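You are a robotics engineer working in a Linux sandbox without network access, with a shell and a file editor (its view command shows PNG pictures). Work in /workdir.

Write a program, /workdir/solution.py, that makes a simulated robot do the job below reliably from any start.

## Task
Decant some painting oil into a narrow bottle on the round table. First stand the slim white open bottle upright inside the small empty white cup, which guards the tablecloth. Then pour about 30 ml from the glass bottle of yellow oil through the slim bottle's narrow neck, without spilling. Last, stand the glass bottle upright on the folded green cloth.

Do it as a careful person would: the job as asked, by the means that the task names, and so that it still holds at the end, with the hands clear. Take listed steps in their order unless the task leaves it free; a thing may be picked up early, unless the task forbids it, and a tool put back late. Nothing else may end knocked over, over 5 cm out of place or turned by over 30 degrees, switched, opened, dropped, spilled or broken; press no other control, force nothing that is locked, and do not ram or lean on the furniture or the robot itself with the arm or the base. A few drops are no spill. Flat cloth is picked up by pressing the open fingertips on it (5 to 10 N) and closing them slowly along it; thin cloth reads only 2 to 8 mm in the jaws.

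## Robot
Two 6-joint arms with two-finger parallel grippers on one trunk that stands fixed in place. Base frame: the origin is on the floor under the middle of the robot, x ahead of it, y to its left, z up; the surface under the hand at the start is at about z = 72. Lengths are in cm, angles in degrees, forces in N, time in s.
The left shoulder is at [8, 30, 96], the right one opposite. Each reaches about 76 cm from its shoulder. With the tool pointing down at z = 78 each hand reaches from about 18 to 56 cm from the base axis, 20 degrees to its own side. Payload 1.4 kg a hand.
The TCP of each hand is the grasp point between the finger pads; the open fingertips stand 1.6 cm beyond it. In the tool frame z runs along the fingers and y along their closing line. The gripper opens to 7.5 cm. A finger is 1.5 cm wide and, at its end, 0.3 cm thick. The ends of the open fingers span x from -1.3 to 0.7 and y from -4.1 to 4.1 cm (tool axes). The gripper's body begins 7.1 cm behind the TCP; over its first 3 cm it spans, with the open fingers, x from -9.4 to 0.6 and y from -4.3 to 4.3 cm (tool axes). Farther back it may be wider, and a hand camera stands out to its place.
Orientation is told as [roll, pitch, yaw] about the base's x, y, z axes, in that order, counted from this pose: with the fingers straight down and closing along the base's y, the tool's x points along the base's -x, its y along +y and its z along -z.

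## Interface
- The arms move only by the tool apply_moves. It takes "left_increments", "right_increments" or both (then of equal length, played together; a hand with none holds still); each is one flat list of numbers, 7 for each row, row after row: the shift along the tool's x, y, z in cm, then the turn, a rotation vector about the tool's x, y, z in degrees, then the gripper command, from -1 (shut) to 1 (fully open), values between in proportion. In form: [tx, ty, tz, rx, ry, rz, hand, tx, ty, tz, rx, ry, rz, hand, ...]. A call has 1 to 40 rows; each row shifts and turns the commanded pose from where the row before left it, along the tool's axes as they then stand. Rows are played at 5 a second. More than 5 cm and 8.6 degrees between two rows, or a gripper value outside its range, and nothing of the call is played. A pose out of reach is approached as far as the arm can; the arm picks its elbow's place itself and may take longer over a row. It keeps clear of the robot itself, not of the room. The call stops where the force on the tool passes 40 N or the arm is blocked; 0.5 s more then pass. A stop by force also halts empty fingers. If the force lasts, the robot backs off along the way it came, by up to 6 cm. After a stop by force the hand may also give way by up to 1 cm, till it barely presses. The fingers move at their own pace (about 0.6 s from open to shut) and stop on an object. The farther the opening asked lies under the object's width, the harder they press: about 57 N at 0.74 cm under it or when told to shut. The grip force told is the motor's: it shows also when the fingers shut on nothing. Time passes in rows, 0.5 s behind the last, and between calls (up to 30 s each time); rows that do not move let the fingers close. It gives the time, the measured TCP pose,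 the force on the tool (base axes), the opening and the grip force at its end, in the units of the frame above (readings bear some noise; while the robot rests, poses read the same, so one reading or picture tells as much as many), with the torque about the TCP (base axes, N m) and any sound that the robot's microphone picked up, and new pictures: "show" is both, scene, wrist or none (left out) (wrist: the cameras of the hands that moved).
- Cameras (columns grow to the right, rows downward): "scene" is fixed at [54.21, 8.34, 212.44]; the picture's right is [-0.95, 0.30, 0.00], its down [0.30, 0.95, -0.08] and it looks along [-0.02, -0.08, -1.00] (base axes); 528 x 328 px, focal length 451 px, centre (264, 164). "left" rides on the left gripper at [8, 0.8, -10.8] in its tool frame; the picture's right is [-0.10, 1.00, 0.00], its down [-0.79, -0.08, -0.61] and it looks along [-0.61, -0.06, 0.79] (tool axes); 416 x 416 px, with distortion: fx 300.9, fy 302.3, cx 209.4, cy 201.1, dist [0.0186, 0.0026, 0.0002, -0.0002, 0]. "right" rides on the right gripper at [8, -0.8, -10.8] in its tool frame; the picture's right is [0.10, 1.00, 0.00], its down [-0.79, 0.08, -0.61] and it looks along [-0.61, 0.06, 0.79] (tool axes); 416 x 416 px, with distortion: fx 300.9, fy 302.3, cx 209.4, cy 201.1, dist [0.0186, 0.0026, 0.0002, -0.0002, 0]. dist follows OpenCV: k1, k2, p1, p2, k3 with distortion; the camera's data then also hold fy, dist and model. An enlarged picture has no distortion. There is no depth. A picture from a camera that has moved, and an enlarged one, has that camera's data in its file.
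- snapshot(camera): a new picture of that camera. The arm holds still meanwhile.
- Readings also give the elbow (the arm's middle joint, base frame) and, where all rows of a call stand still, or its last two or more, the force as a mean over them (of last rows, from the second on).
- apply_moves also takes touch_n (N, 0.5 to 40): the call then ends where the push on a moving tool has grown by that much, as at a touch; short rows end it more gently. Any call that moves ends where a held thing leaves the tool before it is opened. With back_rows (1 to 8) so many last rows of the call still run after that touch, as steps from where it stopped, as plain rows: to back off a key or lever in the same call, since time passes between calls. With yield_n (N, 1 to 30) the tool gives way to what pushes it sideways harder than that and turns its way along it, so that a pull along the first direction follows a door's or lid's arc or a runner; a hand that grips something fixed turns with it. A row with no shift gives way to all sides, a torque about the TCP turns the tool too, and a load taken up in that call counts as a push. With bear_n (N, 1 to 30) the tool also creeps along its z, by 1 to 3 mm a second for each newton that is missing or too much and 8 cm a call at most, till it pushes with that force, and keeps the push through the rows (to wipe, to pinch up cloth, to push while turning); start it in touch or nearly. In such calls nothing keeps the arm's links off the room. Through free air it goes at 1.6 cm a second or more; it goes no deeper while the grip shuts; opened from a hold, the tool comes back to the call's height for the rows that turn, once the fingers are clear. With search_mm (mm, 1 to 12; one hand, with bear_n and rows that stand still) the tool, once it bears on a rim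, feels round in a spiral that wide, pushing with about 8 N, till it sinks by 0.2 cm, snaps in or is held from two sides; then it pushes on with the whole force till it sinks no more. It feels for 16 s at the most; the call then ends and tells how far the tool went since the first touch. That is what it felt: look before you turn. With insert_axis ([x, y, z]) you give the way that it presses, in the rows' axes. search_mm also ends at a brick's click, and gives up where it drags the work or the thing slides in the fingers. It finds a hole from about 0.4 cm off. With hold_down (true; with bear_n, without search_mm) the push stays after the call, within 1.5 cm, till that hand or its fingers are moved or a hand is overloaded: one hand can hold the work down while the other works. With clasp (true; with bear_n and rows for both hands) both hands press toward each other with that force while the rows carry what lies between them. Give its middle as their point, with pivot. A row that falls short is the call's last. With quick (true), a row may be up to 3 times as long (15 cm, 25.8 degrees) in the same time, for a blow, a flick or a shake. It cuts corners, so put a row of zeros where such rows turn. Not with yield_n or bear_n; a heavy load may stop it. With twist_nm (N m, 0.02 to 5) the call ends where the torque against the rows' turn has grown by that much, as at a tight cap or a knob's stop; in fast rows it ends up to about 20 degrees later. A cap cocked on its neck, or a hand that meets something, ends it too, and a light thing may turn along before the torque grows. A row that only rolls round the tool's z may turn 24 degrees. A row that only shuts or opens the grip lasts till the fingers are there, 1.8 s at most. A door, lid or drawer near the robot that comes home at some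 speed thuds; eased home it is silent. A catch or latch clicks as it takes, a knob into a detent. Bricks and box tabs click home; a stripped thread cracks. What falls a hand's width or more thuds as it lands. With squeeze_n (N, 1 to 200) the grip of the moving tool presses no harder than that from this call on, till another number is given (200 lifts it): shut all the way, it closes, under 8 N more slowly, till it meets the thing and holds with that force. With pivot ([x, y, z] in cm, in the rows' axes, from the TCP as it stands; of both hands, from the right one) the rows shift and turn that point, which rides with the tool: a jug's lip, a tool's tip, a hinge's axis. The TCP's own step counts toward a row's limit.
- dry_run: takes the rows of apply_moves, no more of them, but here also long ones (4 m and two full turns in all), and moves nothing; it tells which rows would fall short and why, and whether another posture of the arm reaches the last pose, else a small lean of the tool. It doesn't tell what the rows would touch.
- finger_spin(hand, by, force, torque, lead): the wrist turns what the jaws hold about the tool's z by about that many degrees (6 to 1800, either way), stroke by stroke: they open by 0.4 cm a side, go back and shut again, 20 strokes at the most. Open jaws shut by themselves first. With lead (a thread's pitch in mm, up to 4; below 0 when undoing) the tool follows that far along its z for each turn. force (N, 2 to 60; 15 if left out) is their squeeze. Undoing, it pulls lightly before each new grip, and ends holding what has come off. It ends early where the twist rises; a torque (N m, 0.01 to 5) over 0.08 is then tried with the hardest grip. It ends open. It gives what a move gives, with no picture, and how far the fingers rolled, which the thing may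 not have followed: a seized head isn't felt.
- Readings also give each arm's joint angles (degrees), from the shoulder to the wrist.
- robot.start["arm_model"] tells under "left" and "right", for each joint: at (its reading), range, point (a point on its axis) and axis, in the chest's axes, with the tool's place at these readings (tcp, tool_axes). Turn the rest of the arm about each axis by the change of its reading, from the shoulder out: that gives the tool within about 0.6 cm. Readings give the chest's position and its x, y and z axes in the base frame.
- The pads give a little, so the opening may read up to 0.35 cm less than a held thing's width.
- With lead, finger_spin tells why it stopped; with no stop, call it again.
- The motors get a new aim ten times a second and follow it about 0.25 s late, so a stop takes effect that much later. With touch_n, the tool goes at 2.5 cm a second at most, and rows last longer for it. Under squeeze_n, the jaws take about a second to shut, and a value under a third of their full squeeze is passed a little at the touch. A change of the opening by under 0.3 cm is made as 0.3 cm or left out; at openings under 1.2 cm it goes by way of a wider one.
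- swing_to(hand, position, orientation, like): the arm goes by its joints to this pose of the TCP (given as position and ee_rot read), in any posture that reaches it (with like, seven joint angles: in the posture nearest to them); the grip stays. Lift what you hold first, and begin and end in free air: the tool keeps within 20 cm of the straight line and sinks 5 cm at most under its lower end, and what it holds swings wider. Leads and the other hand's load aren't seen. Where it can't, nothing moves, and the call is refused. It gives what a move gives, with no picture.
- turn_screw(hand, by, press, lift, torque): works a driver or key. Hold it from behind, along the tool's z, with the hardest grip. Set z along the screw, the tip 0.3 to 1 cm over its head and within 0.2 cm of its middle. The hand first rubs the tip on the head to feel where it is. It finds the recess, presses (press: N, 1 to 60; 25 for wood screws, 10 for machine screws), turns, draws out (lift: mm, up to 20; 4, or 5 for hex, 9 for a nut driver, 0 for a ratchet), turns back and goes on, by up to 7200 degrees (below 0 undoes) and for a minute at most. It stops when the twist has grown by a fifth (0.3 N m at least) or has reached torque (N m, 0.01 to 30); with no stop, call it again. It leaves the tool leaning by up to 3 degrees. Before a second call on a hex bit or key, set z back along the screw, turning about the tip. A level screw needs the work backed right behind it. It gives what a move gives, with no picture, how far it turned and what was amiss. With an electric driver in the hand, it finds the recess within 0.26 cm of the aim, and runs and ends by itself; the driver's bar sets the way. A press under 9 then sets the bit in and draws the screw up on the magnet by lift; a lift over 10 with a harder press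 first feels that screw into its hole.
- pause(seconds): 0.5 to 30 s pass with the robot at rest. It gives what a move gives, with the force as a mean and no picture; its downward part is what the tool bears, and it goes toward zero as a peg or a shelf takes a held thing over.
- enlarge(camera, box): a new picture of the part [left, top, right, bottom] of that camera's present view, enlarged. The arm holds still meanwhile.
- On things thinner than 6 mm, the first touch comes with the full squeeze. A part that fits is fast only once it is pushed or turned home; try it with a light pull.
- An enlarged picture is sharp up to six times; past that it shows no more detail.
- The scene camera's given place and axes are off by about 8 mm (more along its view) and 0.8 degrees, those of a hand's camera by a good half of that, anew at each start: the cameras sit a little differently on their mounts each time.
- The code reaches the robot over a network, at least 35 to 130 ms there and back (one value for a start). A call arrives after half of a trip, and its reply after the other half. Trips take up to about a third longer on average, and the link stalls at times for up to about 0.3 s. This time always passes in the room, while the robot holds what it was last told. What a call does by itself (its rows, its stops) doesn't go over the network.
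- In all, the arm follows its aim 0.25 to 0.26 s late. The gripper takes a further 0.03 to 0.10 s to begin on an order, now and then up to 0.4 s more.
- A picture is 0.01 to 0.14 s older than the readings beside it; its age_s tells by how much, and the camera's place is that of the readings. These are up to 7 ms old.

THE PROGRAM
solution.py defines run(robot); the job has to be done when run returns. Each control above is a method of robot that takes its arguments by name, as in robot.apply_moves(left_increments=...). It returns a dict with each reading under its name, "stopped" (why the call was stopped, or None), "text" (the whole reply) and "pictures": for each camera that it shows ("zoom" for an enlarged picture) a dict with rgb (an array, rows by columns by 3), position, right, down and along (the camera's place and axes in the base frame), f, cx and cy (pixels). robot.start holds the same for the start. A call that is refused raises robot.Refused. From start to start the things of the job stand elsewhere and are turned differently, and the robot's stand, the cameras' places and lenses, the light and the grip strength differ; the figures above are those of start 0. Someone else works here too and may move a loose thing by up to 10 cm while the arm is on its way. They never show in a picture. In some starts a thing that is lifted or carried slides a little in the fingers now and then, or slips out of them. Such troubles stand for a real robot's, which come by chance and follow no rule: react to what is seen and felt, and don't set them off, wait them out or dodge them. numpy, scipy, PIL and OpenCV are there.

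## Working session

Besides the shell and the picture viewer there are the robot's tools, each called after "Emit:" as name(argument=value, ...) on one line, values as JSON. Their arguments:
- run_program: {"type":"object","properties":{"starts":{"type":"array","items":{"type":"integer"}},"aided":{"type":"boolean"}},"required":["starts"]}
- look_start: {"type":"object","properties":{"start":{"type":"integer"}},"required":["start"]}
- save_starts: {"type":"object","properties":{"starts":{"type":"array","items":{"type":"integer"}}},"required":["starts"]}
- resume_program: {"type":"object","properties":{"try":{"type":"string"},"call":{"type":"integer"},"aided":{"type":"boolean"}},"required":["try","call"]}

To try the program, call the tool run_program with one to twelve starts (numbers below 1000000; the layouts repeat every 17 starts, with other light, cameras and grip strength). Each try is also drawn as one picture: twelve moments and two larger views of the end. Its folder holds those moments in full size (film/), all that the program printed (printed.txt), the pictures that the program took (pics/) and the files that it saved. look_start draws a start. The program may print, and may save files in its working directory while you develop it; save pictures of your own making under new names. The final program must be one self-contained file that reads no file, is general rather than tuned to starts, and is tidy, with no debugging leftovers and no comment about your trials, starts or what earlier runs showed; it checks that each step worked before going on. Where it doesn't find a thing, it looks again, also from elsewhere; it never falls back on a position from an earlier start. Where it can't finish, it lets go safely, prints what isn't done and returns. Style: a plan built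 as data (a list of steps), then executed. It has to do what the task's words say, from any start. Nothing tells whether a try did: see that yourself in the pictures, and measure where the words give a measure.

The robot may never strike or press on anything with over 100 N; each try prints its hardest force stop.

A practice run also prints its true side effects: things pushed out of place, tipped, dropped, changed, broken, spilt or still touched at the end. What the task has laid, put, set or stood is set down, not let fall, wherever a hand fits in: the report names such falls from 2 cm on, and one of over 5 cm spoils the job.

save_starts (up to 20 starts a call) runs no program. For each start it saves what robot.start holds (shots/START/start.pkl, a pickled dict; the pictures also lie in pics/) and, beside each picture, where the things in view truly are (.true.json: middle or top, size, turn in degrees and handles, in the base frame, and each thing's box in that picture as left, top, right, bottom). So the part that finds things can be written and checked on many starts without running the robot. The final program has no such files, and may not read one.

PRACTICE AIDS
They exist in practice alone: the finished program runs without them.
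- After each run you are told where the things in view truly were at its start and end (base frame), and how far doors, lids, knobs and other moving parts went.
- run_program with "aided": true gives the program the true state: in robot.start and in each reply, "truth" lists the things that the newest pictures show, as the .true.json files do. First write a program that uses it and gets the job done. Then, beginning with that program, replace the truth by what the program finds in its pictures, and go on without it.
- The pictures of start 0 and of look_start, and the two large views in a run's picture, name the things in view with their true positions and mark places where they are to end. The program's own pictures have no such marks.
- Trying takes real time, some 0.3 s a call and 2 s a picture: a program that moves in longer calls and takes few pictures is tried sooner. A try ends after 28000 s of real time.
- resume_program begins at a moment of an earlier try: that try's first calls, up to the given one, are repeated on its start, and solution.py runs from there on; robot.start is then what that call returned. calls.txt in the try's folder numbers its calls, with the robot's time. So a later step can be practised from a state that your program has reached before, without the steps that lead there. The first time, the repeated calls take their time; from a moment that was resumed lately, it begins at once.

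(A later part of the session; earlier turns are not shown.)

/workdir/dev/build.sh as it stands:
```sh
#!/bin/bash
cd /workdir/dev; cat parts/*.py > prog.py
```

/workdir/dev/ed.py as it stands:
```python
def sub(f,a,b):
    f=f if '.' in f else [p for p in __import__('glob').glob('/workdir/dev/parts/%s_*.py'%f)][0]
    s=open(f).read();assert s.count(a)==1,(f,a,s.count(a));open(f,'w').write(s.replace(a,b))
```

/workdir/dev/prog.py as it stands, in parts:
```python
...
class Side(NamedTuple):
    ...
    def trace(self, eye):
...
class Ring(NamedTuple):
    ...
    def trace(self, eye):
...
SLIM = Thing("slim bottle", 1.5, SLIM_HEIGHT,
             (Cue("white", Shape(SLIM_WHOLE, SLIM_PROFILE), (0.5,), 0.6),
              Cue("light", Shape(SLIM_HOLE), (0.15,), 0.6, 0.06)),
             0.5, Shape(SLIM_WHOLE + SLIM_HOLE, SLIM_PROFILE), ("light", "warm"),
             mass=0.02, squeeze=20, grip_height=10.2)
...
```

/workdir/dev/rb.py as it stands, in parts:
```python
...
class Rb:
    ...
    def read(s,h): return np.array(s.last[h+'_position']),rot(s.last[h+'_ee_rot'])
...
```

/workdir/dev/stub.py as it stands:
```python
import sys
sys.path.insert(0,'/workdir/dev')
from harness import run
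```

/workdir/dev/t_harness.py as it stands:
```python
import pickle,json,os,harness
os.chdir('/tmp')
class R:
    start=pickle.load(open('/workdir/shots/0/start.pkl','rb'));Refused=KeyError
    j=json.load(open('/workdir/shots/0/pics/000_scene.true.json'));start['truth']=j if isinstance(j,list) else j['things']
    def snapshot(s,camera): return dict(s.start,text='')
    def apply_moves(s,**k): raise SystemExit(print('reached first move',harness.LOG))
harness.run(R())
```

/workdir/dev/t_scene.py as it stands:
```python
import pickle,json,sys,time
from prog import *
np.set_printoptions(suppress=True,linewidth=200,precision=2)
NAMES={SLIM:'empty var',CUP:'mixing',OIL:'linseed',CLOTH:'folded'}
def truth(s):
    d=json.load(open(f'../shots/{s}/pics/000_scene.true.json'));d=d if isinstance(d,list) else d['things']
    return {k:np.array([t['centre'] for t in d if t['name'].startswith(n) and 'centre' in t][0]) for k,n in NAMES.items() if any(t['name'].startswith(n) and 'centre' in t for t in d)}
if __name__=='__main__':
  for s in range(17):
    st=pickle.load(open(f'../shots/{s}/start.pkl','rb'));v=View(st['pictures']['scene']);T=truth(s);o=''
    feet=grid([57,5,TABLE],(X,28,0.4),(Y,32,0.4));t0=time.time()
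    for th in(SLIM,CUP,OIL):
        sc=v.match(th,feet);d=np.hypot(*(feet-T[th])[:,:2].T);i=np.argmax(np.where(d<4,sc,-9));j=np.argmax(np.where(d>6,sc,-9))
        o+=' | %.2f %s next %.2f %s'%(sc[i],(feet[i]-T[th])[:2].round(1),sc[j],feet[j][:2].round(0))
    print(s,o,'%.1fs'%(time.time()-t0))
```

```bash
cd /workdir; awk '$1>=48 && $1<=74' runs/046_start205/trace.txt | cut -c1-220
```

```text
48 t99 GRIP 5.62 [0.05 0.01 7.09] bend [4.09 0.68 4.23]
49 t102   GAP 2.9 cm 1.3 lead 2.7 q [-0.  -0.3 -0.7 -0.7  2.5  0.1] sag [ 0.  -0.9 -0.6 -0.9  2.6  0.1] trim [-0.2 -0.   0.1] [-0. -0.  0.] F [-2.9, -1.5, -2.2]
49 t102 r 9 at [39.5  0.1 86.6] err [-0.12 -0.07  0.01] dq [ 0.  -0.2  0.2  0.3 -0.2 -0.1] sl 15 op 5.62 T [40.3 -0.8 86.1] 0
50 t102   inhand true-own [ 1.13  0.54 -0.58] tilt 0 own 0
50 t102   see COLLAR sc 0.92 q 0.99 d [ 0.01 -0.04  0.01]
50 t102 ## pour 30 ml into the slim bottle
51 t102 watch 0.70 0.61 cup [56.1 17.2]e[-0.  -1.1] gree [ 52.6 -12.8]e[ 1.1 -1.4]
52 t108 l 17 at [52.7 30.2 85.8] err [ 0.07  0.   -0.1 ] dq [-0.1  0.   0.2 -0.5  0.2 -0.2] sl 27 op 7.50
53 t108   see CUP sc 0.78 q 0.86 (0.14 0.86 0.86 0.55 0.45) d [-0.06 -1.35  0.38] lean [-3.3  4.  -0. ] true-place [ 0.01  0.26 -0.38]
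54 t110 l 4 at [51.4 28.6 86. ] err [-0.03  0.14 -0.24] dq [ 0.   0.4 -0.3  0.4  0.4  0.3] sl 29 op 7.50
55 t110   see CUP sc 0.82 q 0.88 (0.88 0.88 0.88) d [ 0.2   0.03 -0.09] lean [0.1 0.5 0. ] true-place [-0.18  0.23 -0.29]
55 t110 STANCE 165 10 52 watch [-10.05  25.75  -0.4 ]
57 t119   GAP 3.3 cm 1.5 lead 2.6 q [ 0.  -1.  -0.5 -0.4  2.6 -0. ] sag [ 0.  -0.7 -0.5 -0.6  2.6  0.1] trim [-0.  -0.2 -0. ] [ 0.  -0.1 -0.1] F [-0.2, -0.4, -5.5]
58 t126   GAP 5.1 cm 3.0 lead 3.7 q [-0.1 -1.1 -0.9 -3.1  0.8  0.2] sag [ 0.  -1.4 -0.9 -3.2  1.   0.4] trim [-0.  -0.2 -0. ] [ 0.  -0.1 -0.1] F [-3.7, -3.2, -2.6]
59 t132   GAP 6.0 cm 3.8 lead 4.6 q [-0.1 -1.3 -0.8 -3.9  0.6  0.4] sag [ 0.  -1.6 -1.  -4.   0.5  0.5] trim [-0.  -0.2 -0. ] [ 0.  -0.1 -0.1] F [1.7, -0.1, -2.1]
59 t132 r 81 at [62.5 13.9 88.1] err [-0.2  -0.06 -0.94] dq [ 0.1  0.6 -0.1  0.9 -0.2  0. ] sl 12 op 5.62 T [64.3 12.7 85.1] 51
60 t132   inhand true-own [ 0.51 -1.19 -3.54] tilt 51 own 51
60 t132 SLID oil bottle [-0.08  0.05  1.09] 4.20
60 t132   see COLLAR sc 0.76 q 0.95 d [ 0.37 -0.05 -1.1 ]
60 t132   see MOUTH sc 0.70 q 0.89 (0.09 0.89 0.89) d [-0.69  1.27  1.34] lean [ 2.4 -0.3  0. ] 
60 t132 AIM gap [-1.89  1.61  1.07] tilt 50.4 mouth [55.7  16.94 89.99] true [-1.97  1.59  1.27] tilt 51
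61 t132 KEYS enlarge False False None
61 t132   see BAND sc 0.74 q 0.87 (0.87 0.87 0.87) d [ 0.1   0.09 -0.07] lean [-0.2 -0.2 -0.2] 
61 t132 GAUGE tilt 50.4 level -1.64 head -2.16 V 207.4 off [ 0.79 -1.12 -2.33] 
62 t136   GAP 6.6 cm 4.3 lead 5.5 q [-0.  -1.4 -1.  -4.2 -0.1  0.2] sag [ 0.  -1.6 -1.1 -4.2  0.2  0.4] trim [-0.2 -0.1 -0.6] [-0.3 -0.1 -0.4] F [-3.7, -1.7, -1.8]
62 t136 r 4 at [61.2 15.4 89.9] err [-0.22 -0.03 -0.8 ] dq [-0.   0.4  0.1  0.5  0.4  0.1] sl 14 op 5.62 T [63.  14.2 86.8] 57
63 t136   inhand true-own [ 0.39 -1.49 -2.36] tilt 57 own 56
63 t136   see COLLAR sc 0.77 q 0.93 d [-0.01 -0.   -0.02]
63 t136   see KNOWN_MOUTH sc 0.84 q 0.91 (0.91 0.91 0.91) d [-0.03  0.05  0.15] lean [ 2.6 -0.6  0. ] 
63 t136 AIM gap [-0.03  0.11  2.13] tilt 56.1 mouth [55.66 16.98 90.14] true [ 0.03 -0.03  2.29] tilt 57
64 t136   see BAND sc 0.88 q 1.00 (1.00 1.00) d [ 0.07  0.03 -0.24] lean [-0.2 -0.5 -0.1] 
64 t136 GAUGE tilt 56.1 level -1.21 head -1.49 V 211.1 off [ 0.87 -1.09 -2.56] 
65 t139   GAP 7.0 cm 4.5 lead 6.1 q [ 0.1 -1.5 -0.8 -4.7  0.1  0.3] sag [ 0.  -1.6 -1.1 -4.3  0.1  0.5] trim [-0.4 -0.2 -0.9] [-0.4 -0.1 -0.6] F [-4.9, -2.6, -5.7]
65 t139 r 4 at [61.7 15.2 89.8] err [ 0.06 -0.25 -0.63] dq [-0.2  0.4 -0.2  0.8 -0.1  0. ] sl 18 op 5.62 T [63.6 14.1 86.7] 62
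66 t139   inhand true-own [ 0.14 -1.82 -2.41] tilt 61 own 61
66 t139 SLID oil bottle [-0.05  0.14 -0.01] 2.45
66 t139   see COLLAR sc 0.59 q 0.84 d [ 0.21 -0.14  0.  ]
66 t139   see KNOWN_MOUTH sc 0.87 q 0.83 (0.83 0.83 0.83 0.83 0.83) d [-0.1   0.05  0.03] lean [ 2.7 -0.7  0. ] 
66 t139 AIM gap [-0.36  0.53  1.43] tilt 61.0 mouth [55.56 17.03 90.17] true [-0.4   0.18  1.62] tilt 61
67 t139   see BAND sc 0.84 q 0.98 (0.98 0.98) d [ 0.06  0.07 -0.07] lean [ 0.  -0.4  0.2] 
67 t139 GAUGE tilt 61.0 level -0.94 head -1.01 V 210.8 off [ 0.93 -1.02 -2.63] 
68 t142 MOVED empty varnish bottle [56.6 15.9 79.9] -> [53.4 17.5 79.7] tilt 36
68 t142 MOVED mixing cup [56.1 16.1 75.5] -> [55.7 16.3 75.9] tilt 8
68 t142    TEXT stopped in row 5 (right hand): the arm was blocked; the commanded pose is now the measured one
68 t142   GAP 12.2 cm 7.7 lead 12.2 q [-0.  -2.4 -1.4 -8.3 -0.1  0.2] sag [ 0.  -1.6 -1.  -4.2  0.   0.5] trim [-0.5 -0.1 -1.4] [-0.6 -0.  -0.8] F [1.0, 1.7, -1.3]
68 t142 r 3 at [60.8 15.  87.1] err [-0.85 -0.52 -3.41] dq [0.1 1.1 0.5 4.1 0.1 0.1] sl 19 op 5.62 T [62.8 13.7 84.1] 63
69 t145 MOVED empty varnish bottle [53.4 17.5 79.7] -> [54.3 16.7 79.6] tilt 28
69 t145 MOVED mixing cup [55.7 16.3 75.9] -> [56.2 16.1 75.5] tilt 0
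69 t145   GAP 5.7 cm 4.1 lead 6.1 q [ 0.  -0.9 -2.5 -2.2  0.6  0.6] sag [ 0.  -1.6 -1.1 -4.1  0.2  0.4] trim [-0.5 -0.1 -1.4] [-0.6 -0.  -0.8] F [-3.0, -1.9, -1.0]
69 t145 r 6 at [61.2 15.5 92.3] err [-0.03 -0.14 -0.18] dq [ 0.  -0.4  1.7 -1.7 -0.5 -0.3] sl 11 op 5.62 T [63.  14.3 89.1] 53
69 t145 ## setback: stopped in row 5 (right hand): the arm was blocked; the commanded pose is now the measured one
69 t145 ## free the hands after a setback
70 t148 l 9 at [50.6 30.6 95.8] err [ 0.08  0.13 -0.48] dq [-0.1  0.6 -0.1 -0.2  0.8 -0.2] sl 18 op 7.50
71 t152 l 16 at [31.  33.1 99.1] err [-0.04  0.06  0.09] dq [ 0.2  0.1 -0.3  0.4 -0.1  0.4] sl 6 op 7.50
72 t161   GAP 4.4 cm 3.0 lead 3.0 q [ 0.  -0.9 -2.1 -1.2  1.6  0.3] sag [ 0.  -1.2 -0.9 -2.6  1.2  0.3] trim [0. 0. 0.] [0. 0. 0.] F [-4.7, -0.8, -3.1]
73 t168   GAP 2.9 cm 1.7 lead 2.4 q [ 0.1 -0.6 -1.6  1.2  2.8  0.3] sag [ 0.  -0.6 -0.6 -0.8  2.4  0.1] trim [0. 0. 0.] [0. 0. 0.] F [-0.4, -0.3, -1.3]
73 t168 r 58 at [ 37.1 -21.1  91.5] err [-0.13 -0.14 -0.71] dq [-0.1  0.3  1.1 -1.6 -0.7 -0.2] sl 17 op 5.62 T [ 37.7 -21.2  90. ] 3
73 t168 ## see that it stands upright
74 t173 l 17 at [43.5 18.6 88. ] err [-0.2   0.08 -0.4 ] dq [ 0.2  0.4  0.3  0.  -0.4  0.2] sl 42 op 7.50
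```

```bash
cd /workdir/dev; cat > t_gap.py <<'EOF'
import glob,re,numpy as np
def nums(s): return [float(x) for x in re.findall(r'-?\d+\.?\d*',s)]
rows=[]
for f in sorted(glob.glob('/workdir/runs/03[2-9]*/trace.txt')+glob.glob('/workdir/runs/04*/trace.txt')):
    L=open(f).read().split('\n');st=None;V=[];g=[];blocked=False
    for i,l in enumerate(L):
        if 'STANCE' in l: st=nums(l.split('STANCE')[1])[:3];g=[];V=[]
        if 'GAUGE' in l: V.append(nums(l.split(' V ')[1])[0])
        if 'blocked' in l: blocked=True
        if ' GAP ' in l and st and 'blocked' not in L[i-1]:
            q=np.array(nums(l.split(' q [')[1])[:6]);s=np.array(nums(l.split('sag [')[1])[:6]);g.append((abs(q[3]),np.linalg.norm(q),abs(s[3]),nums(l.split('GAP')[1])[0],nums(l.split('GAP')[1])[1]))
    if g and V:
        g=np.array(g);rows.append((g[:,0].max(),'%s st %s V %.0f j4 max %.1f med %.1f norm %.1f sag %.1f rot %.1f pos %.1f %s'%(f.split('/')[-2],st,V[0],g[:,0].max(),np.median(g[:,0]),g[:,1].max(),g[:,2].max(),g[:,3].max(),g[:,4].max(),'BLOCKED'*blocked)))
rows.sort(reverse=True);print(len(rows))
for r in rows[:26]+rows[26::6]: print(r[1])
EOF
python t_gap.py; grep -B1 -A1 -h "TEXT.*blocked" ../runs/0[2-4]*/trace.txt | cut -c1-170 | head -40; cat t_stance.py
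```

```text
57
040_start170 st [170.0, 5.0, 52.0] V 206 j4 max 5.3 med 3.8 norm 5.6 sag 4.3 rot 6.5 pos 4.5 
039_start163 st [155.0, 10.0, 64.0] V 207 j4 max 5.2 med 4.4 norm 5.4 sag 4.4 rot 7.2 pos 4.5 
041_start179 st [150.0, 5.0, 64.0] V 202 j4 max 5.0 med 4.0 norm 5.3 sag 4.5 rot 7.0 pos 4.8 
035_start112 st [155.0, 10.0, 64.0] V 192 j4 max 5.0 med 3.8 norm 5.3 sag 4.4 rot 7.0 pos 4.8 
041_start172 st [175.0, 5.0, 52.0] V 188 j4 max 4.9 med 4.2 norm 5.2 sag 4.0 rot 6.4 pos 3.6 
038_start143 st [160.0, 5.0, 64.0] V 202 j4 max 4.9 med 4.0 norm 5.3 sag 4.3 rot 7.3 pos 4.7 
038_start141 st [150.0, 10.0, 64.0] V 211 j4 max 4.9 med 3.5 norm 5.1 sag 4.3 rot 7.0 pos 4.4 
035_start135 st [150.0, 10.0, 64.0] V 182 j4 max 4.9 med 3.9 norm 5.2 sag 4.5 rot 6.6 pos 4.5 
034_start120 st [165.0, 10.0, 52.0] V 214 j4 max 4.9 med 3.9 norm 5.0 sag 4.4 rot 6.8 pos 4.8 
038_start145 st [150.0, 5.0, 64.0] V 209 j4 max 4.8 med 4.0 norm 5.1 sag 4.4 rot 7.4 pos 5.0 
046_start205 st [165.0, 10.0, 52.0] V 207 j4 max 4.7 med 0.8 norm 5.0 sag 4.3 rot 7.0 pos 4.5 BLOCKED
044_start169 st [150.0, 10.0, 64.0] V 166 j4 max 4.7 med 3.8 norm 5.1 sag 4.5 rot 6.6 pos 4.3 
040_start169 st [150.0, 10.0, 64.0] V 173 j4 max 4.7 med 3.9 norm 4.8 sag 4.5 rot 6.5 pos 4.1 
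032_start103 st [160.0, 10.0, 58.0] V 194 j4 max 4.6 med 3.9 norm 5.0 sag 4.4 rot 6.9 pos 5.0 
041_start190 st [170.0, 10.0, 52.0] V 192 j4 max 4.5 med 3.8 norm 4.8 sag 4.1 rot 6.4 pos 4.0 
041_start173 st [175.0, 5.0, 52.0] V 205 j4 max 4.5 med 3.5 norm 4.7 sag 4.0 rot 6.0 pos 3.8 
039_start165 st [175.0, 5.0, 52.0] V 185 j4 max 4.5 med 3.4 norm 4.9 sag 4.2 rot 6.2 pos 3.9 
038_start144 st [170.0, 10.0, 52.0] V 209 j4 max 4.5 med 3.3 norm 4.8 sag 4.1 rot 6.3 pos 4.0 
040_start176 st [165.0, 10.0, 52.0] V 206 j4 max 4.4 med 3.9 norm 4.8 sag 4.3 rot 6.7 pos 4.3 
039_start135 st [150.0, 10.0, 64.0] V 182 j4 max 4.4 med 3.6 norm 4.7 sag 4.5 rot 6.6 pos 4.1 
038_start151 st [160.0, 10.0, 52.0] V 202 j4 max 4.4 med 3.8 norm 4.8 sag 4.3 rot 6.8 pos 4.6 
036_start131 st [175.0, 5.0, 52.0] V 159 j4 max 4.4 med 3.5 norm 4.6 sag 4.2 rot 5.9 pos 3.6 
041_start178 st [170.0, 10.0, 52.0] V 185 j4 max 4.3 med 3.4 norm 4.5 sag 4.2 rot 6.0 pos 3.8 
041_start167 st [175.0, 5.0, 52.0] V 160 j4 max 4.3 med 3.3 norm 4.5 sag 4.2 rot 5.8 pos 3.5 
040_start177 st [160.0, 5.0, 64.0] V 193 j4 max 4.3 med 3.5 norm 4.7 sag 4.4 rot 7.1 pos 4.9 
040_start174 st [155.0, 15.0, 52.0] V 215 j4 max 4.3 med 3.9 norm 4.6 sag 4.2 rot 6.6 pos 4.4 
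040_start172 st [175.0, 5.0, 52.0] V 182 j4 max 4.3 med 3.5 norm 4.5 sag 4.3 rot 5.7 pos 3.2 
040_start175 st [155.0, 10.0, 58.0] V 165 j4 max 4.2 med 3.1 norm 4.4 sag 4.4 rot 6.3 pos 4.1 
032_start121 st [175.0, 5.0, 52.0] V 192 j4 max 4.2 med 3.6 norm 4.5 sag 3.9 rot 6.3 pos 3.8 
037_start121 st [175.0, 5.0, 52.0] V 193 j4 max 4.1 med 3.3 norm 4.4 sag 3.9 rot 6.0 pos 3.6 
038_start156 st [175.0, 5.0, 52.0] V 167 j4 max 3.8 med 3.0 norm 4.0 sag 4.0 rot 5.6 pos 3.2 
041_start156 st [175.0, 5.0, 52.0] V 167 j4 max 3.3 med 2.7 norm 3.7 sag 4.0 rot 5.3 pos 3.4 
52 t105 STANCE 165 10 52 watch [-10.08  25.76  -0.81]
55 t120    TEXT stopped in row 30 (right hand): the arm was blocked; the commanded pose is now the measured one
55 t120 r 56 at [62.5 13.6 86. ] err [-0.8  -0.6  -3.07] dq [ 0.   1.   0.6  3.7 -0.4 -0.1] sl 12 op 5.62 T [63.3 12.5 83.8] 49
--
93 t191 GAUGE tilt 74.2 level -0.38 head 0.12 V 196.8 off [ 1.42 -1.05 -2.65] poured 1.0
94 t193    TEXT stopped in row 3 (right hand): the arm was blocked; the commanded pose is now the measured one
94 t193 r 1 at [62.4 14.9 89.2] err [-0.38 -0.23 -1.68] dq [0.  0.2 0.5 2.6 0.1 0.3] sl 18 op 5.62 T [63.6 13.9 86.8] 74
--
95 t196 MOVED empty varnish bottle [56.5 16.1 79.9] -> [54.3 17.4 79.9] tilt 21
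95 t196    TEXT stopped in row 6 (right hand): the arm was blocked; the commanded pose is now the measured one
95 t196 r 4 at [61.8 14.6 86.1] err [-0.82 -0.6  -3.6 ] dq [-0.   1.2 -0.5  6.4 -0.1 -1.2] sl 17 op 5.62 T [62.8 13.4 83.8] 63
--
65 t131 MOVED mixing cup [56.1 16.1 75.5] -> [55.9 16.2 75.7] tilt 4
65 t131    TEXT stopped in row 4 (right hand): the arm was blocked; the commanded pose is now the measured one
65 t131   GAP 11.2 cm 7.3 lead 11.2 q [-0.1 -2.2 -1.9 -7.1  0.5  0.3] sag [ 0.  -1.6 -1.  -4.2  0.2  0.6] trim [-0.4  0.2 -0.2] [-0.5  0.4  0.1] F [0.3, -0.1, -0.4]
--
59 t131 MOVED empty varnish bottle [56.5 16.1 79.9] -> [53.9 16.3 79.8] tilt 26
59 t131    TEXT stopped in row 6 (right hand): the arm was blocked; the commanded pose is now the measured one
59 t131   GAP 12.3 cm 8.1 lead 12.3 q [-0.1 -2.7 -1.8 -7.7  0.6  0.4] sag [ 0.  -1.6 -1.  -3.8  0.4  0.5] trim [-0.1 -0.2 -0.1] [-0.2 -0.2 -0.2] F [0.9, 0.7, -1.2]
--
68 t142 MOVED mixing cup [56.1 16.1 75.5] -> [55.7 16.3 75.9] tilt 8
68 t142    TEXT stopped in row 5 (right hand): the arm was blocked; the commanded pose is now the measured one
68 t142   GAP 12.2 cm 7.7 lead 12.2 q [-0.  -2.4 -1.4 -8.3 -0.1  0.2] sag [ 0.  -1.6 -1.  -4.2  0.   0.5] trim [-0.5 -0.1 -1.4] [-0.6 -0.  -0.8] F [1.0, 1.7, -1.3]
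import pickle,sys
from prog import *
from t_scene import truth
np.set_printoptions(suppress=True,linewidth=200,precision=1)
def setup(s):
    class R: start=pickle.load(open(f'../shots/{s}/start.pkl','rb'))
    J=Job(R);T=truth(s);J.places={t:np.array([*T[t][:2],TABLE]) for t in(CUP,CLOTH)};J.places[SLIM]=J.places[CUP].copy();J.nested=True
    J.origins[OIL]=np.array([*T[OIL][:2],TABLE])
    a=J.right;a.held=OIL;a.mass=.32
    hand=Pose([0,0,7.1],hand_axes(270,42-90));g=hand.inverse();axis=unit(g.R[:,2]*[1,0,1]);toward=unit(axis*axis[2]-UP)
    a.grasp=Pose(g.at(10)-10*axis,np.stack([toward,np.cross(axis,toward),axis],1));J.link.readings['right_opening']=5.6
    J.left.aim=J.left.joints(Pose(J.left.base*[0,1.1,0]+[31,0,TABLE+27],hand_axes(0,0)))
    return J
if __name__=='__main__':
  for s in range(17):
    J=setup(s);a=J.right;P=Pour(J,a,J.left);o='%2d %s now %d %d %d |'%(s,J.places[CUP][:2],P.course,P.twist,P.first_tilt)
    q=a.joints(P._hand_pose(P.course,P.twist,78,0));o+=' %.1f |'%np.linalg.norm(a._sag(q))
    for tw in(5,15,25,35,45):
        best=None
        for c in range(110,200,5):
            qs=[a.joints(P._hand_pose(c,tw,t,r)) for t,r in((52,2.6),(70,2),(90,0))];sl=min(map(a.slack,qs))
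            n=max(np.linalg.norm(a._sag(q)) for q in qs)
            w=min(sl,10)/12-max(0,n-3.6)-abs(c-150)/150
            if best is None or w>best[0]: best=(w,c,sl,n)
        o+=' %d: c%d sl%3.0f n%.1f |'%(tw,*best[1:])
    print(o)
```

```bash
cd /workdir/dev; cat > t_gap2.py <<'EOF'
import glob,re,numpy as np
np.set_printoptions(suppress=True,precision=1,linewidth=200)
def nums(s): return [float(x) for x in re.findall(r'-?\d+\.?\d*',s)]
rows=[]
for f in sorted(glob.glob('/workdir/runs/0[2-4]*/trace.txt')):
    L=open(f).read().split('\n');st=None;g=[];blocked=[];name=f.split('/')[-2];bend=None
    for i,l in enumerate(L):
        if 'GRIP 5' in l: bend=np.array(nums(l.split('bend')[1]))
        if 'STANCE' in l: st=nums(l.split('STANCE')[1])[:3]
        if 'TEXT' in l and 'blocked' in l: blocked.append(l.split()[0])
        if ' GAP ' in l and st and 'blocked' not in L[i-1] and ' T [' in L[i+1] and ' q [' in l and not blocked:
            q=np.array(nums(l.split(' q [')[1])[:6]);rot,pos=nums(l.split('GAP')[1])[:2]
            at=np.array(nums(L[i+1].split('at [')[1])[:3]);T=np.array(nums(L[i+1].split(' T [')[1])[:4])
            if T[3]>45: g.append((pos,rot,abs(q[3]),*(T[:3]-at),pos-(T[2]-at[2])))
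    if g:
        g=np.array(g);rows.append((g[:,6].max(),'%s L%d pos %.1f rot %.1f j4 %.1f dev %s truegap %.1f bend %s %s'%(name,int(name.split('start')[1])%17,g[:,0].max(),g[:,1].max(),g[:,2].max(),np.median(g[:,3:6],0),g[:,6].max(),bend,'BLOCKED %s'%blocked if blocked else '')))
    elif blocked: print(name,'blocked',blocked)
rows.sort(key=lambda r:-r[0]);print(len(rows))
for r in rows[:22]+[r for r in rows[22:] if 'BLOCK' in r[1] or ' L1 ' in r[1]]: print(r[1])
EOF
python t_gap2.py; grep -l "blocked" ../runs/*/printed.txt ../runs/*/trace.txt | tr '\n' ' '
```

```text
028_start103 blocked ['55', '94', '95']
61
032_start103 L1 pos 5.0 rot 6.9 j4 4.6 dev [ 1.  -1.  -2.5] truegap 7.6 bend [ 1.7 -1.   2.2] 
046_start205 L1 pos 4.5 rot 7.0 j4 4.7 dev [ 1.8 -1.2 -3.1] truegap 7.6 bend [4.1 0.7 4.2] BLOCKED ['68']
029_start103 L1 pos 5.0 rot 7.1 j4 4.2 dev [ 0.9 -1.  -2.5] truegap 7.5 bend [ 2.1 -1.   2.9] BLOCKED ['65']
034_start120 L1 pos 4.8 rot 6.8 j4 4.9 dev [ 1.2 -1.1 -2.5] truegap 7.4 bend [3.6 0.2 4.5] 
034_start1 L1 pos 4.2 rot 6.1 j4 4.3 dev [ 1.4 -0.9 -2.5] truegap 6.9 bend [3.4 0.5 4.1] 
038_start151 L15 pos 4.6 rot 6.8 j4 4.4 dev [ 1.1 -0.2 -2.1] truegap 6.8 bend [ 2.3 -0.7  1.2] 
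041_start169 L16 pos 3.9 rot 6.3 j4 4.4 dev [ 3.  -0.5 -3. ] truegap 6.8 bend [ 2.3 -2.8  0.6] 
039_start137 L1 pos 4.3 rot 6.4 j4 4.2 dev [ 0.7 -1.  -2.4] truegap 6.7 bend [ 2.  -1.6  1.7] 
040_start171 L1 pos 4.2 rot 6.1 j4 3.6 dev [ 1.2 -0.8 -2.5] truegap 6.7 bend [ 3.6 -0.1  4.1] 
040_start177 L7 pos 4.9 rot 7.1 j4 4.3 dev [ 0.7 -0.2 -1.6] truegap 6.6 bend [ 0.8 -1.2 -1.5] 
034_start137 L1 pos 4.0 rot 6.0 j4 4.1 dev [ 1.  -1.  -2.5] truegap 6.5 bend [3.8 0.2 3.4] 
038_start143 L7 pos 4.7 rot 7.3 j4 4.9 dev [ 0.2  0.1 -1.5] truegap 6.3 bend [ 0.5 -1.1 -1.5] 
040_start168 L15 pos 4.2 rot 6.4 j4 4.2 dev [ 0.9 -0.1 -2.1] truegap 6.2 bend [ 2.6 -0.9  2.1] 
032_start120 L1 pos 3.8 rot 5.9 j4 3.8 dev [ 0.9 -1.2 -2.4] truegap 6.2 bend [3.6 0.1 4.5] BLOCKED ['59']
039_start160 L7 pos 4.1 rot 6.4 j4 4.1 dev [ 0.7 -0.2 -1.6] truegap 5.7 bend [ 0.8 -1.4 -1.2] 
039_start161 L8 pos 4.1 rot 5.9 j4 3.8 dev [ 0.4 -0.2 -1.4] truegap 5.6 bend [ 0.8 -1.6 -2.2] 
035_start135 L16 pos 4.5 rot 6.6 j4 4.9 dev [ 0.5 -0.2 -1. ] truegap 5.6 bend [ 2.5 -3.2  0.5] 
038_start145 L9 pos 5.0 rot 7.4 j4 4.8 dev [ 0.1  0.4 -0.6] truegap 5.6 bend [ 0.3 -2.5 -3.1] 
038_start144 L8 pos 4.0 rot 6.3 j4 4.5 dev [ 0.2  0.2 -1.4] truegap 5.5 bend [ 0.9 -1.  -2. ] 
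038_start152 L16 pos 4.4 rot 6.6 j4 4.0 dev [ 0.3  0.  -0.9] truegap 5.3 bend [ 2.4 -3.4  1.2] 
041_start178 L8 pos 3.8 rot 6.0 j4 4.3 dev [ 0.2  0.2 -1.4] truegap 5.3 bend [ 0.7 -1.  -2.3] 
041_start179 L9 pos 4.8 rot 7.0 j4 5.0 dev [-0.1  0.4 -0.5] truegap 5.3 bend [ 0.8 -2.1 -2.7] 
../runs/005_start15/printed.txt ../runs/008_start15/printed.txt ../runs/016_start1/printed.txt ../runs/028_start103/printed.txt ../runs/029_start103/printed.txt ../runs/030_start103/printed.txt ../runs/031_start103/printed.txt ../runs/032_start120/printed.txt ../runs/046_start205/printed.txt ../runs/016_start1/trace.txt ../runs/028_start103/trace.txt ../runs/029_start103/trace.txt ../runs/032_start120/trace.txt ../runs/046_start205/trace.txt 
```

```bash
cd /workdir/dev; cat > t_gap3.py <<'EOF'
import glob,re,sys,numpy as np
np.set_printoptions(suppress=True,precision=1,linewidth=200)
def nums(s): return [float(x) for x in re.findall(r'-?\d+\.?\d*',s)]
for run in sys.argv[1:]:
    L=open('/workdir/runs/%s/trace.txt'%run).read().split('\n');st=None;print(run)
    for i,l in enumerate(L):
        if 'STANCE' in l: st=1
        if 'stand the oil' in l: break
        if ' GAP ' in l and st and ' T [' in L[i+1]:
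            q=np.array(nums(l.split(' q [')[1])[:6]);s=np.array(nums(l.split('sag [')[1])[:6]);rot,pos=nums(l.split('GAP')[1])[:2];tr=nums(l.split('trim')[1])[:6]
            dq=np.array(nums(L[i+1].split('dq [')[1])[:6]);T=nums(L[i+1].split(' T [')[1])
            print(' ',l.split()[0],'tilt',int(T[3]),'pos',pos,'gap',-q[1:4],'dq',dq[1:4],'sag',-s[1:4],'trim',np.array(tr))
EOF
python t_gap3.py 034_start120 038_start145 039_start163; PYTHONPATH=.:$PYTHONPATH python t_stance.py
```

```text
034_start120
  56 tilt 52 pos 3.1 gap [1.  0.4 3.6] dq [ 0.5 -0.1  0.2] sag [1.6 1.  3.9] trim [-0.1 -0.2 -0.7 -0.1 -0.1 -0.5]
  59 tilt 56 pos 4.2 gap [1.4 1.1 3.8] dq [0.7 0.6 0.1] sag [1.6 1.  4.1] trim [-0.2 -0.1 -0.8 -0.4 -0.  -0.6]
  62 tilt 62 pos 3.4 gap [0.8 0.9 4. ] dq [-0.1  0.1  0.2] sag [1.6 1.1 4.1] trim [-0.5 -0.3 -0.8 -0.8 -0.4 -0.6]
  65 tilt 65 pos 3.4 gap [1.1 0.1 4.9] dq [ 0.2 -0.7  1. ] sag [1.6 1.1 4.2] trim [-0.4 -0.3 -1.  -0.8 -0.4 -0.7]
  68 tilt 67 pos 3.5 gap [1.1 0.3 4.6] dq [ 0.2 -0.2  0.3] sag [1.6 1.1 4.2] trim [-0.5 -0.1 -1.6 -0.9  0.  -1. ]
  71 tilt 69 pos 3.6 gap [1.3 0.1 4.4] dq [ 0.3 -0.3  0.1] sag [1.6 1.1 4.2] trim [-0.6 -0.1 -1.8 -0.9  0.1 -1.1]
  75 tilt 71 pos 3.9 gap [1.6 0.2 4.4] dq [ 0.3 -0.  -0. ] sag [1.6 1.1 4.3] trim [-0.8  0.  -1.8 -1.   0.3 -1.1]
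  78 tilt 73 pos 4.3 gap [1.7 0.4 4.3] dq [ 0.3  0.2 -0.1] sag [1.6 1.1 4.3] trim [-1.   0.  -1.8 -1.1  0.3 -1.1]
  81 tilt 73 pos 4.3 gap [1.6 0.6 4.3] dq [-0.   0.3 -0.1] sag [1.6 1.1 4.3] trim [-1.2 -0.  -1.7 -1.2  0.2 -1.1]
  84 tilt 75 pos 4.8 gap [1.6 1.4 3.8] dq [ 0.   0.9 -0.6] sag [1.6 1.1 4.3] trim [-1.2 -0.1 -1.7 -1.2 -0.  -1.1]
  87 tilt 76 pos 3.4 gap [1.1 0.1 4.6] dq [-0.5 -0.7  0.4] sag [1.6 1.1 4.3] trim [-1.2 -0.7 -1.3 -1.2 -0.3 -0.9]
  90 tilt 76 pos 3.4 gap [1.1 0.4 4.1] dq [-0.2 -0.2 -0.4] sag [1.6 1.1 4.3] trim [-0.9 -0.2 -1.4 -1.1 -0.1 -1.1]
  93 tilt 77 pos 3.6 gap [1.2 0.4 4.3] dq [-0.1 -0.  -0. ] sag [1.6 1.1 4.4] trim [-0.8 -0.2 -1.2 -1.   0.  -1. ]
  96 tilt 77 pos 4.1 gap [1.4 0.9 3.8] dq [ 0.1  0.5 -0.5] sag [1.6 1.1 4.4] trim [-0.8 -0.2 -1.2 -1.   0.1 -1. ]
  99 tilt 78 pos 3.7 gap [1.2 0.7 3.9] dq [-0.1 -0.  -0.3] sag [1.6 1.1 4.4] trim [-0.8 -0.3 -0.9 -1.  -0.2 -0.8]
  102 tilt 78 pos 3.7 gap [1.4 0.2 4.4] dq [ 0.1 -0.5  0.4] sag [1.6 1.1 4.4] trim [-0.8 -0.3 -0.8 -1.  -0.2 -0.6]
  105 tilt 79 pos 3.8 gap [1.4 0.4 4.2] dq [ 0.1 -0.1  0.1] sag [1.6 1.1 4.4] trim [-0.9 -0.2 -1.  -1.   0.1 -0.8]
  108 tilt 69 pos 2.9 gap [0.9 0.1 4.1] dq [-0.5 -0.3  0. ] sag [1.6 1.1 4.2] trim [-0.9 -0.2 -1.1 -1.   0.1 -0.8]
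  111 tilt 72 pos 3.5 gap [0.9 1.1 3.6] dq [-0.3  0.8 -0.5] sag [1.6 1.1 4.3] trim [-0.8 -0.  -1.1 -0.8  0.2 -0.8]
  114 tilt 74 pos 2.9 gap [0.6 0.6 3.9] dq [-0.4 -0.1 -0. ] sag [1.6 1.1 4.3] trim [-0.6 -0.2 -0.7 -0.7 -0.3 -0.6]
  117 tilt 75 pos 2.9 gap [0.7 0.3 4.1] dq [-0.1 -0.4  0.1] sag [1.6 1.1 4.3] trim [-0.4 -0.2 -0.7 -0.5 -0.2 -0.6]
  120 tilt 53 pos 2.7 gap [0.9 0.2 3.6] dq [ 0.1 -0.3 -0. ] sag [1.6 1.  3.9] trim [-0.3 -0.1 -0.8 -0.5 -0.  -0.7]
038_start145
  58 tilt 62 pos 4.4 gap [1.1 1.2 4.8] dq [0.4 0.  1.9] sag [1.7 1.1 4.3] trim [-0.  -0.3  0.2  0.1 -0.4  0.4]
  61 tilt 66 pos 4.4 gap [0.9 1.8 4.1] dq [-0.   0.6  0.9] sag [1.7 1.1 4.3] trim [-0.1 -0.3 -0.4 -0.2 -0.4  0.1]
  64 tilt 67 pos 4.5 gap [1.1 1.4 4.5] dq [0.2 0.  1. ] sag [1.7 1.1 4.3] trim [-0.1 -0.5 -0.9 -0.1 -0.8 -0.1]
  67 tilt 68 pos 5.0 gap [1.2 1.9 4.3] dq [0.2 0.5 0.5] sag [1.7 1.1 4.3] trim [-0.2 -0.5 -1.5 -0.2 -0.8 -0.4]
  71 tilt 71 pos 4.7 gap [1.4 1.1 4.6] dq [ 0.3 -0.5  0.6] sag [1.7 1.1 4.4] trim [-0.3 -0.7 -1.8 -0.3 -1.1 -0.6]
  74 tilt 73 pos 4.8 gap [1.  2.  4.1] dq [-0.1  0.6 -0.1] sag [1.7 1.1 4.4] trim [-0.5 -0.5 -2.2 -0.4 -0.8 -0.8]
  77 tilt 74 pos 4.7 gap [1.1 1.8 4. ] dq [-0.   0.2 -0.2] sag [1.7 1.1 4.4] trim [-0.4 -0.7 -2.1 -0.3 -1.2 -0.7]
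  80 tilt 75 pos 4.8 gap [1.1 1.9 4. ] dq [-0.   0.1 -0.1] sag [1.7 1.1 4.4] trim [-0.4 -0.8 -2.  -0.3 -1.2 -0.7]
  83 tilt 75 pos 4.7 gap [1.1 1.9 3.9] dq [-0.   0.1 -0.2] sag [1.7 1.1 4.4] trim [-0.4 -0.9 -1.9 -0.3 -1.3 -0.7]
  86 tilt 76 pos 5.0 gap [1.2 2.  4.2] dq [0.1 0.2 0.2] sag [1.7 1.1 4.4] trim [-0.4 -0.9 -1.8 -0.3 -1.3 -0.6]
  89 tilt 77 pos 4.3 gap [1.2 1.2 4.1] dq [ 0.1 -0.6 -0. ] sag [1.7 1.1 4.4] trim [-0.4 -0.9 -1.9 -0.4 -1.4 -0.7]
  92 tilt 77 pos 4.1 gap [1.  1.1 4.5] dq [-0.1 -0.5  0.4] sag [1.7 1.1 4.4] trim [-0.4 -0.6 -1.9 -0.4 -1.2 -0.6]
  95 tilt 77 pos 4.2 gap [1.1 0.9 4.6] dq [ 0.  -0.5  0.4] sag [1.7 1.1 4.4] trim [-0.4 -0.4 -2.2 -0.3 -0.9 -0.8]
  98 tilt 77 pos 4.4 gap [0.9 2.  3.7] dq [-0.2  0.8 -0.7] sag [1.7 1.1 4.4] trim [-0.4 -0.3 -2.4 -0.4 -0.7 -0.9]
  101 tilt 77 pos 4.2 gap [0.8 1.7 4. ] dq [-0.2  0.2 -0.1] sag [1.7 1.1 4.4] trim [-0.2 -0.5 -2.  -0.3 -1.1 -0.7]
  104 tilt 77 pos 4.1 gap [1.1 0.8 4.8] dq [ 0.1 -0.8  0.7] sag [1.7 1.1 4.4] trim [-0.2 -0.6 -2.  -0.2 -1.2 -0.6]
  107 tilt 78 pos 4.1 gap [0.9 1.5 3.9] dq [-0.  -0.1 -0.2] sag [1.7 1.1 4.4] trim [-0.2 -0.6 -2.  -0.2 -1.2 -0.6]
  110 tilt 78 pos 4.1 gap [0.9 1.3 4.2] dq [-0.  -0.2  0.2] sag [1.7 1.1 4.4] trim [-0.2 -0.6 -1.9 -0.2 -1.1 -0.6]
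  113 tilt 68 pos 4.5 gap [1.1 1.6 4.1] dq [0.1 0.2 0. ] sag [1.7 1.1 4.3] trim [-0.2 -0.5 -1.9 -0.2 -1.1 -0.7]
  116 tilt 71 pos 4.2 gap [0.7 2.1 3.6] dq [-0.3  0.6 -0.5] sag [1.7 1.1 4.4] trim [-0.2 -0.6 -1.9 -0.3 -1.1 -0.7]
  119 tilt 72 pos 4.2 gap [0.5 2.4 3.6] dq [-0.3  0.6 -0.3] sag [1.7 1.1 4.4] trim [-0.  -0.7 -1.7 -0.2 -1.5 -0.6]
  122 tilt 74 pos 3.9 gap [0.5 2.  3.6] dq [-0.2  0.1 -0.3] sag [1.7 1.1 4.4] trim [ 0.2 -0.9 -1.4 -0.1 -1.8 -0.5]
  125 tilt 64 pos 4.3 gap [0.9 1.8 3.9] dq [ 0.3 -0.2  0.2] sag [1.7 1.1 4.3] trim [ 0.2 -1.  -1.3  0.  -1.9 -0.4]
039_start163
  62 tilt 61 pos 4.3 gap [1.2 1.1 4.2] dq [0.4 0.6 0.7] sag [1.6 1.1 4.2] trim [-0.2  0.3 -0.3  0.   0.3 -0.7]
  65 tilt 65 pos 4.1 gap [1.2 0.8 4.4] dq [0.1 0.1 0.5] sag [1.7 1.1 4.2] trim [-0.3  0.1 -0.7 -0.2 -0.1 -0.9]
  68 tilt 67 pos 4.1 gap [0.8 1.5 4.1] dq [-0.3  0.8 -0.2] sag [1.7 1.1 4.2] trim [-0.4  0.1 -1.  -0.3 -0.1 -1.1]
  71 tilt 68 pos 4.2 gap [0.7 1.8 4.2] dq [-0.3  0.8 -0. ] sag [1.7 1.1 4.3] trim [-0.2 -0.1 -0.9 -0.2 -0.6 -1. ]
  75 tilt 71 pos 4.1 gap [1.2 0.3 5.2] dq [ 0.4 -1.   1. ] sag [1.7 1.1 4.3] trim [-0.  -0.3 -0.9 -0.1 -1.  -1. ]
  78 tilt 73 pos 4.1 gap [1.4 0.2 5. ] dq [ 0.3 -0.7  0.3] sag [1.7 1.1 4.3] trim [-0.3 -0.1 -1.5 -0.3 -0.4 -1.3]
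  81 tilt 74 pos 4.3 gap [1.3 0.7 4.8] dq [ 0.2 -0.  -0. ] sag [1.7 1.1 4.3] trim [-0.5  0.2 -1.7 -0.4 -0.  -1.4]
  84 tilt 74 pos 4.5 gap [1.3 0.8 4.8] dq [0.1 0.1 0. ] sag [1.7 1.1 4.3] trim [-0.5  0.2 -1.7 -0.4  0.  -1.4]
  87 tilt 75 pos 4.4 gap [1.4 0.5 4.8] dq [ 0.2 -0.2  0. ] sag [1.7 1.1 4.3] trim [-0.6  0.1 -1.7 -0.4 -0.1 -1.4]
  90 tilt 75 pos 4.5 gap [1.4 0.6 5. ] dq [ 0.1 -0.1  0.2] sag [1.7 1.1 4.4] trim [-0.7  0.1 -1.7 -0.5 -0.1 -1.4]
  93 tilt 76 pos 4.3 gap [1.2 1.  4.4] dq [-0.1  0.3 -0.5] sag [1.7 1.1 4.4] trim [-0.8  0.2 -1.8 -0.5 -0.  -1.5]
  96 tilt 77 pos 4.1 gap [1.2 1.  4.1] dq [-0.1  0.2 -0.6] sag [1.7 1.1 4.4] trim [-0.7  0.1 -1.5 -0.5 -0.2 -1.3]
  99 tilt 77 pos 4.2 gap [1.2 0.7 4.6] dq [-0.  -0.2  0. ] sag [1.7 1.1 4.4] trim [-0.6  0.  -1.2 -0.5 -0.3 -1.2]
  102 tilt 77 pos 4.2 gap [1.2 0.8 4.5] dq [-0.1  0.1 -0. ] sag [1.7 1.1 4.4] trim [-0.6  0.1 -1.2 -0.4 -0.2 -1.2]
  105 tilt 78 pos 4.0 gap [1.1 0.5 4.7] dq [-0.1 -0.3  0.2] sag [1.7 1.1 4.4] trim [-0.6  0.1 -1.1 -0.4 -0.3 -1.1]
  108 tilt 67 pos 4.0 gap [1.1 0.8 4.3] dq [-0.1  0.1 -0.1] sag [1.7 1.1 4.2] trim [-0.6  0.2 -1.2 -0.4 -0.1 -1.2]
  111 tilt 70 pos 4.1 gap [1.3 0.4 4.7] dq [ 0.1 -0.3  0.3] sag [1.7 1.1 4.3] trim [-0.5  0.1 -1.2 -0.4 -0.2 -1.1]
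  114 tilt 71 pos 4.0 gap [0.9 1.  4.4] dq [-0.3  0.4 -0.1] sag [1.7 1.1 4.3] trim [-0.6  0.2 -1.4 -0.4  0.  -1.2]
  117 tilt 73 pos 4.1 gap [1.1 0.9 4.4] dq [-0.   0.1 -0.1] sag [1.7 1.1 4.3] trim [-0.5  0.1 -1.3 -0.3 -0.2 -1.2]
  121 tilt 75 pos 4.4 gap [1.2 1.3 4.1] dq [ 0.1  0.5 -0.4] sag [1.7 1.1 4.4] trim [-0.4  0.1 -1.2 -0.3 -0.3 -1.1]
  124 tilt 77 pos 4.3 gap [1.1 1.3 4.2] dq [-0.1  0.3 -0.2] sag [1.7 1.1 4.4] trim [-0.5 -0.1 -1.  -0.3 -0.5 -1. ]
  127 tilt 67 pos 4.2 gap [1.2 0.8 4.6] dq [ 0.  -0.3  0.4] sag [1.7 1.1 4.3] trim [-0.4 -0.2 -0.9 -0.3 -0.7 -1. ]
  130 tilt 70 pos 3.8 gap [ 1.3 -0.1  4.9] dq [ 0.2 -1.   0.5] sag [1.7 1.1 4.3] trim [-0.5 -0.  -1.  -0.3 -0.7 -1.2]
  133 tilt 72 pos 3.7 gap [1.2 0.2 4.7] dq [-0.  -0.4  0. ] sag [1.7 1.1 4.3] trim [-0.6  0.3 -1.3 -0.4 -0.1 -1.4]
  136 tilt 73 pos 3.6 gap [1.2 0.1 4.6] dq [ 0.  -0.4 -0.1] sag [1.7 1.1 4.3] trim [-0.5  0.4 -1.3 -0.4  0.2 -1.4]
  139 tilt 62 pos 4.2 gap [ 1.8 -0.2  4.7] dq [ 0.6 -0.5  0.3] sag [1.7 1.1 4.2] trim [-0.6  0.5 -1.3 -0.4  0.4 -1.3]
 0 [59.4 11.3] now 160 10 58 | 4.8 | 5: c170 sl 10 n4.8 | 15: c160 sl 10 n4.8 | 25: c145 sl  9 n4.6 | 35: c135 sl  7 n4.1 | 45: c125 sl-23 n3.5 |
 1 [56.1 16.1] now 165 10 58 | 4.8 | 5: c175 sl  7 n4.8 | 15: c160 sl  9 n4.9 | 25: c150 sl  9 n4.6 | 35: c135 sl  3 n4.0 | 45: c130 sl-23 n3.5 |
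 2 [55.9  3.5] now 170 5 52 | 4.5 | 5: c190 sl 12 n3.9 | 15: c180 sl 13 n4.2 | 25: c170 sl 13 n4.4 | 35: c135 sl 12 n4.2 | 45: c125 sl 10 n3.5 |
 3 [58.3  5.4] now 170 5 52 | 4.5 | 5: c180 sl 12 n4.3 | 15: c170 sl 13 n4.6 | 25: c150 sl 17 n4.6 | 35: c135 sl 12 n4.2 | 45: c130 sl 12 n3.7 |
 4 [64.6  1.1] now 150 15 52 | 4.7 | 5: c165 sl 10 n4.6 | 15: c155 sl 10 n4.8 | 25: c140 sl 13 n4.7 | 35: c125 sl  8 n4.1 | 45: c115 sl  3 n3.5 |
 5 [62.7  7.6] now 150 15 58 | 4.7 | 5: c165 sl  8 n4.8 | 15: c150 sl  9 n4.9 | 25: c140 sl  9 n4.6 | 35: c130 sl  4 n4.1 | 45: c125 sl-23 n3.6 |
 6 [58.   6.6] now 170 5 52 | 4.6 | 5: c180 sl 12 n4.4 | 15: c170 sl 13 n4.6 | 25: c145 sl 12 n4.6 | 35: c135 sl 11 n4.2 | 45: c130 sl 11 n3.7 |
 7 [62.6  9.1] now 150 15 58 | 4.7 | 5: c165 sl  6 n4.8 | 15: c150 sl  8 n4.9 | 25: c140 sl  8 n4.6 | 35: c125 sl  1 n3.9 | 45: c125 sl-23 n3.5 |
 8 [58.1  9.7] now 175 5 52 | 4.5 | 5: c175 sl 12 n4.6 | 15: c165 sl 13 n4.8 | 25: c145 sl 10 n4.6 | 35: c140 sl 11 n4.2 | 45: c125 sl  6 n3.5 |
 9 [66.8  6.7] now 150 5 64 | 4.9 | 5: c150 sl  2 n5.0 | 15: c140 sl  3 n4.9 | 25: c130 sl -0 n4.5 | 35: c110 sl-23 n3.5 | 45: c125 sl-23 n3.6 |
10 [61.1 17.5] now 150 5 64 | 4.9 | 5: c155 sl -1 n5.0 | 15: c140 sl -4 n4.7 | 25: c115 sl-23 n3.7 | 35: c120 sl-23 n3.5 | 45: c135 sl-23 n3.6 |
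11 [58.3  5.7] now 170 5 52 | 4.5 | 5: c180 sl 12 n4.3 | 15: c170 sl 13 n4.6 | 25: c145 sl 13 n4.6 | 35: c135 sl 11 n4.2 | 45: c130 sl 12 n3.7 |
12 [55.3 13.2] now 170 10 52 | 4.7 | 5: c180 sl 11 n4.6 | 15: c170 sl 12 n4.7 | 25: c150 sl 11 n4.6 | 35: c140 sl  9 n4.1 | 45: c130 sl  7 n3.5 |
13 [52.2  2.7] now 170 5 52 | 4.5 | 5: c195 sl 19 n3.7 | 15: c195 sl  9 n3.7 | 25: c185 sl 11 n4.0 | 35: c135 sl 11 n4.1 | 45: c130 sl 14 n3.6 |
14 [58.1  8.1] now 165 10 52 | 4.6 | 5: c180 sl  9 n4.4 | 15: c170 sl 10 n4.6 | 25: c145 sl 11 n4.6 | 35: c135 sl 10 n4.1 | 45: c130 sl  8 n3.7 |
15 [61.4  6.1] now 155 15 52 | 4.7 | 5: c170 sl 11 n4.6 | 15: c160 sl 11 n4.8 | 25: c145 sl 13 n4.7 | 35: c135 sl 10 n4.2 | 45: c120 sl  5 n3.5 |
16 [64.5 14.3] now 145 5 64 | 4.9 | 5: c145 sl -4 n5.0 | 15: c135 sl -5 n4.7 | 25: c110 sl-23 n3.6 | 35: c115 sl-23 n3.5 | 45: c130 sl-23 n3.6 |
```

```bash
cd /workdir/dev; cat > /tmp/e.py <<'EOF'
from ed import sub
sub('d', '''    FRICTION_PER_KG = np.array([0.45, 1.6, 0.5, 1.7, 0.25, 0.1])
''', '''    FRICTION_PER_KG = np.array([0.45, 1.6, 0.5, 1.7, 0.25, 0.1])
    BRACED = np.array([2.2, 2.2, 1.3, 2.2, 2.2, 2.2])               # from this sag on, a joint rests on its friction
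''')
sub('d', '''            way, trim = -np.clip(sag / 2.2, -1, 1), np.sort(trim, 0)
''', '''            way, trim = -np.clip(sag / self.BRACED, -1, 1), np.sort(trim, 0)
            if self.mass > SLIM.mass:
                trim[:, 1:3] = np.maximum(trim[:, 1:3], 0)
''')
EOF
PYTHONPATH=.:$PYTHONPATH python /tmp/e.py; ./build.sh; awk 'length>120' prog.py; cp stub.py ../solution.py; PYTHONPATH=.:$PYTHONPATH python t_harness.py | cut -c1-60
```

```text
reached first move ['0 t0   see FINGERS sc 0.97 q 0.99 (0.19
```

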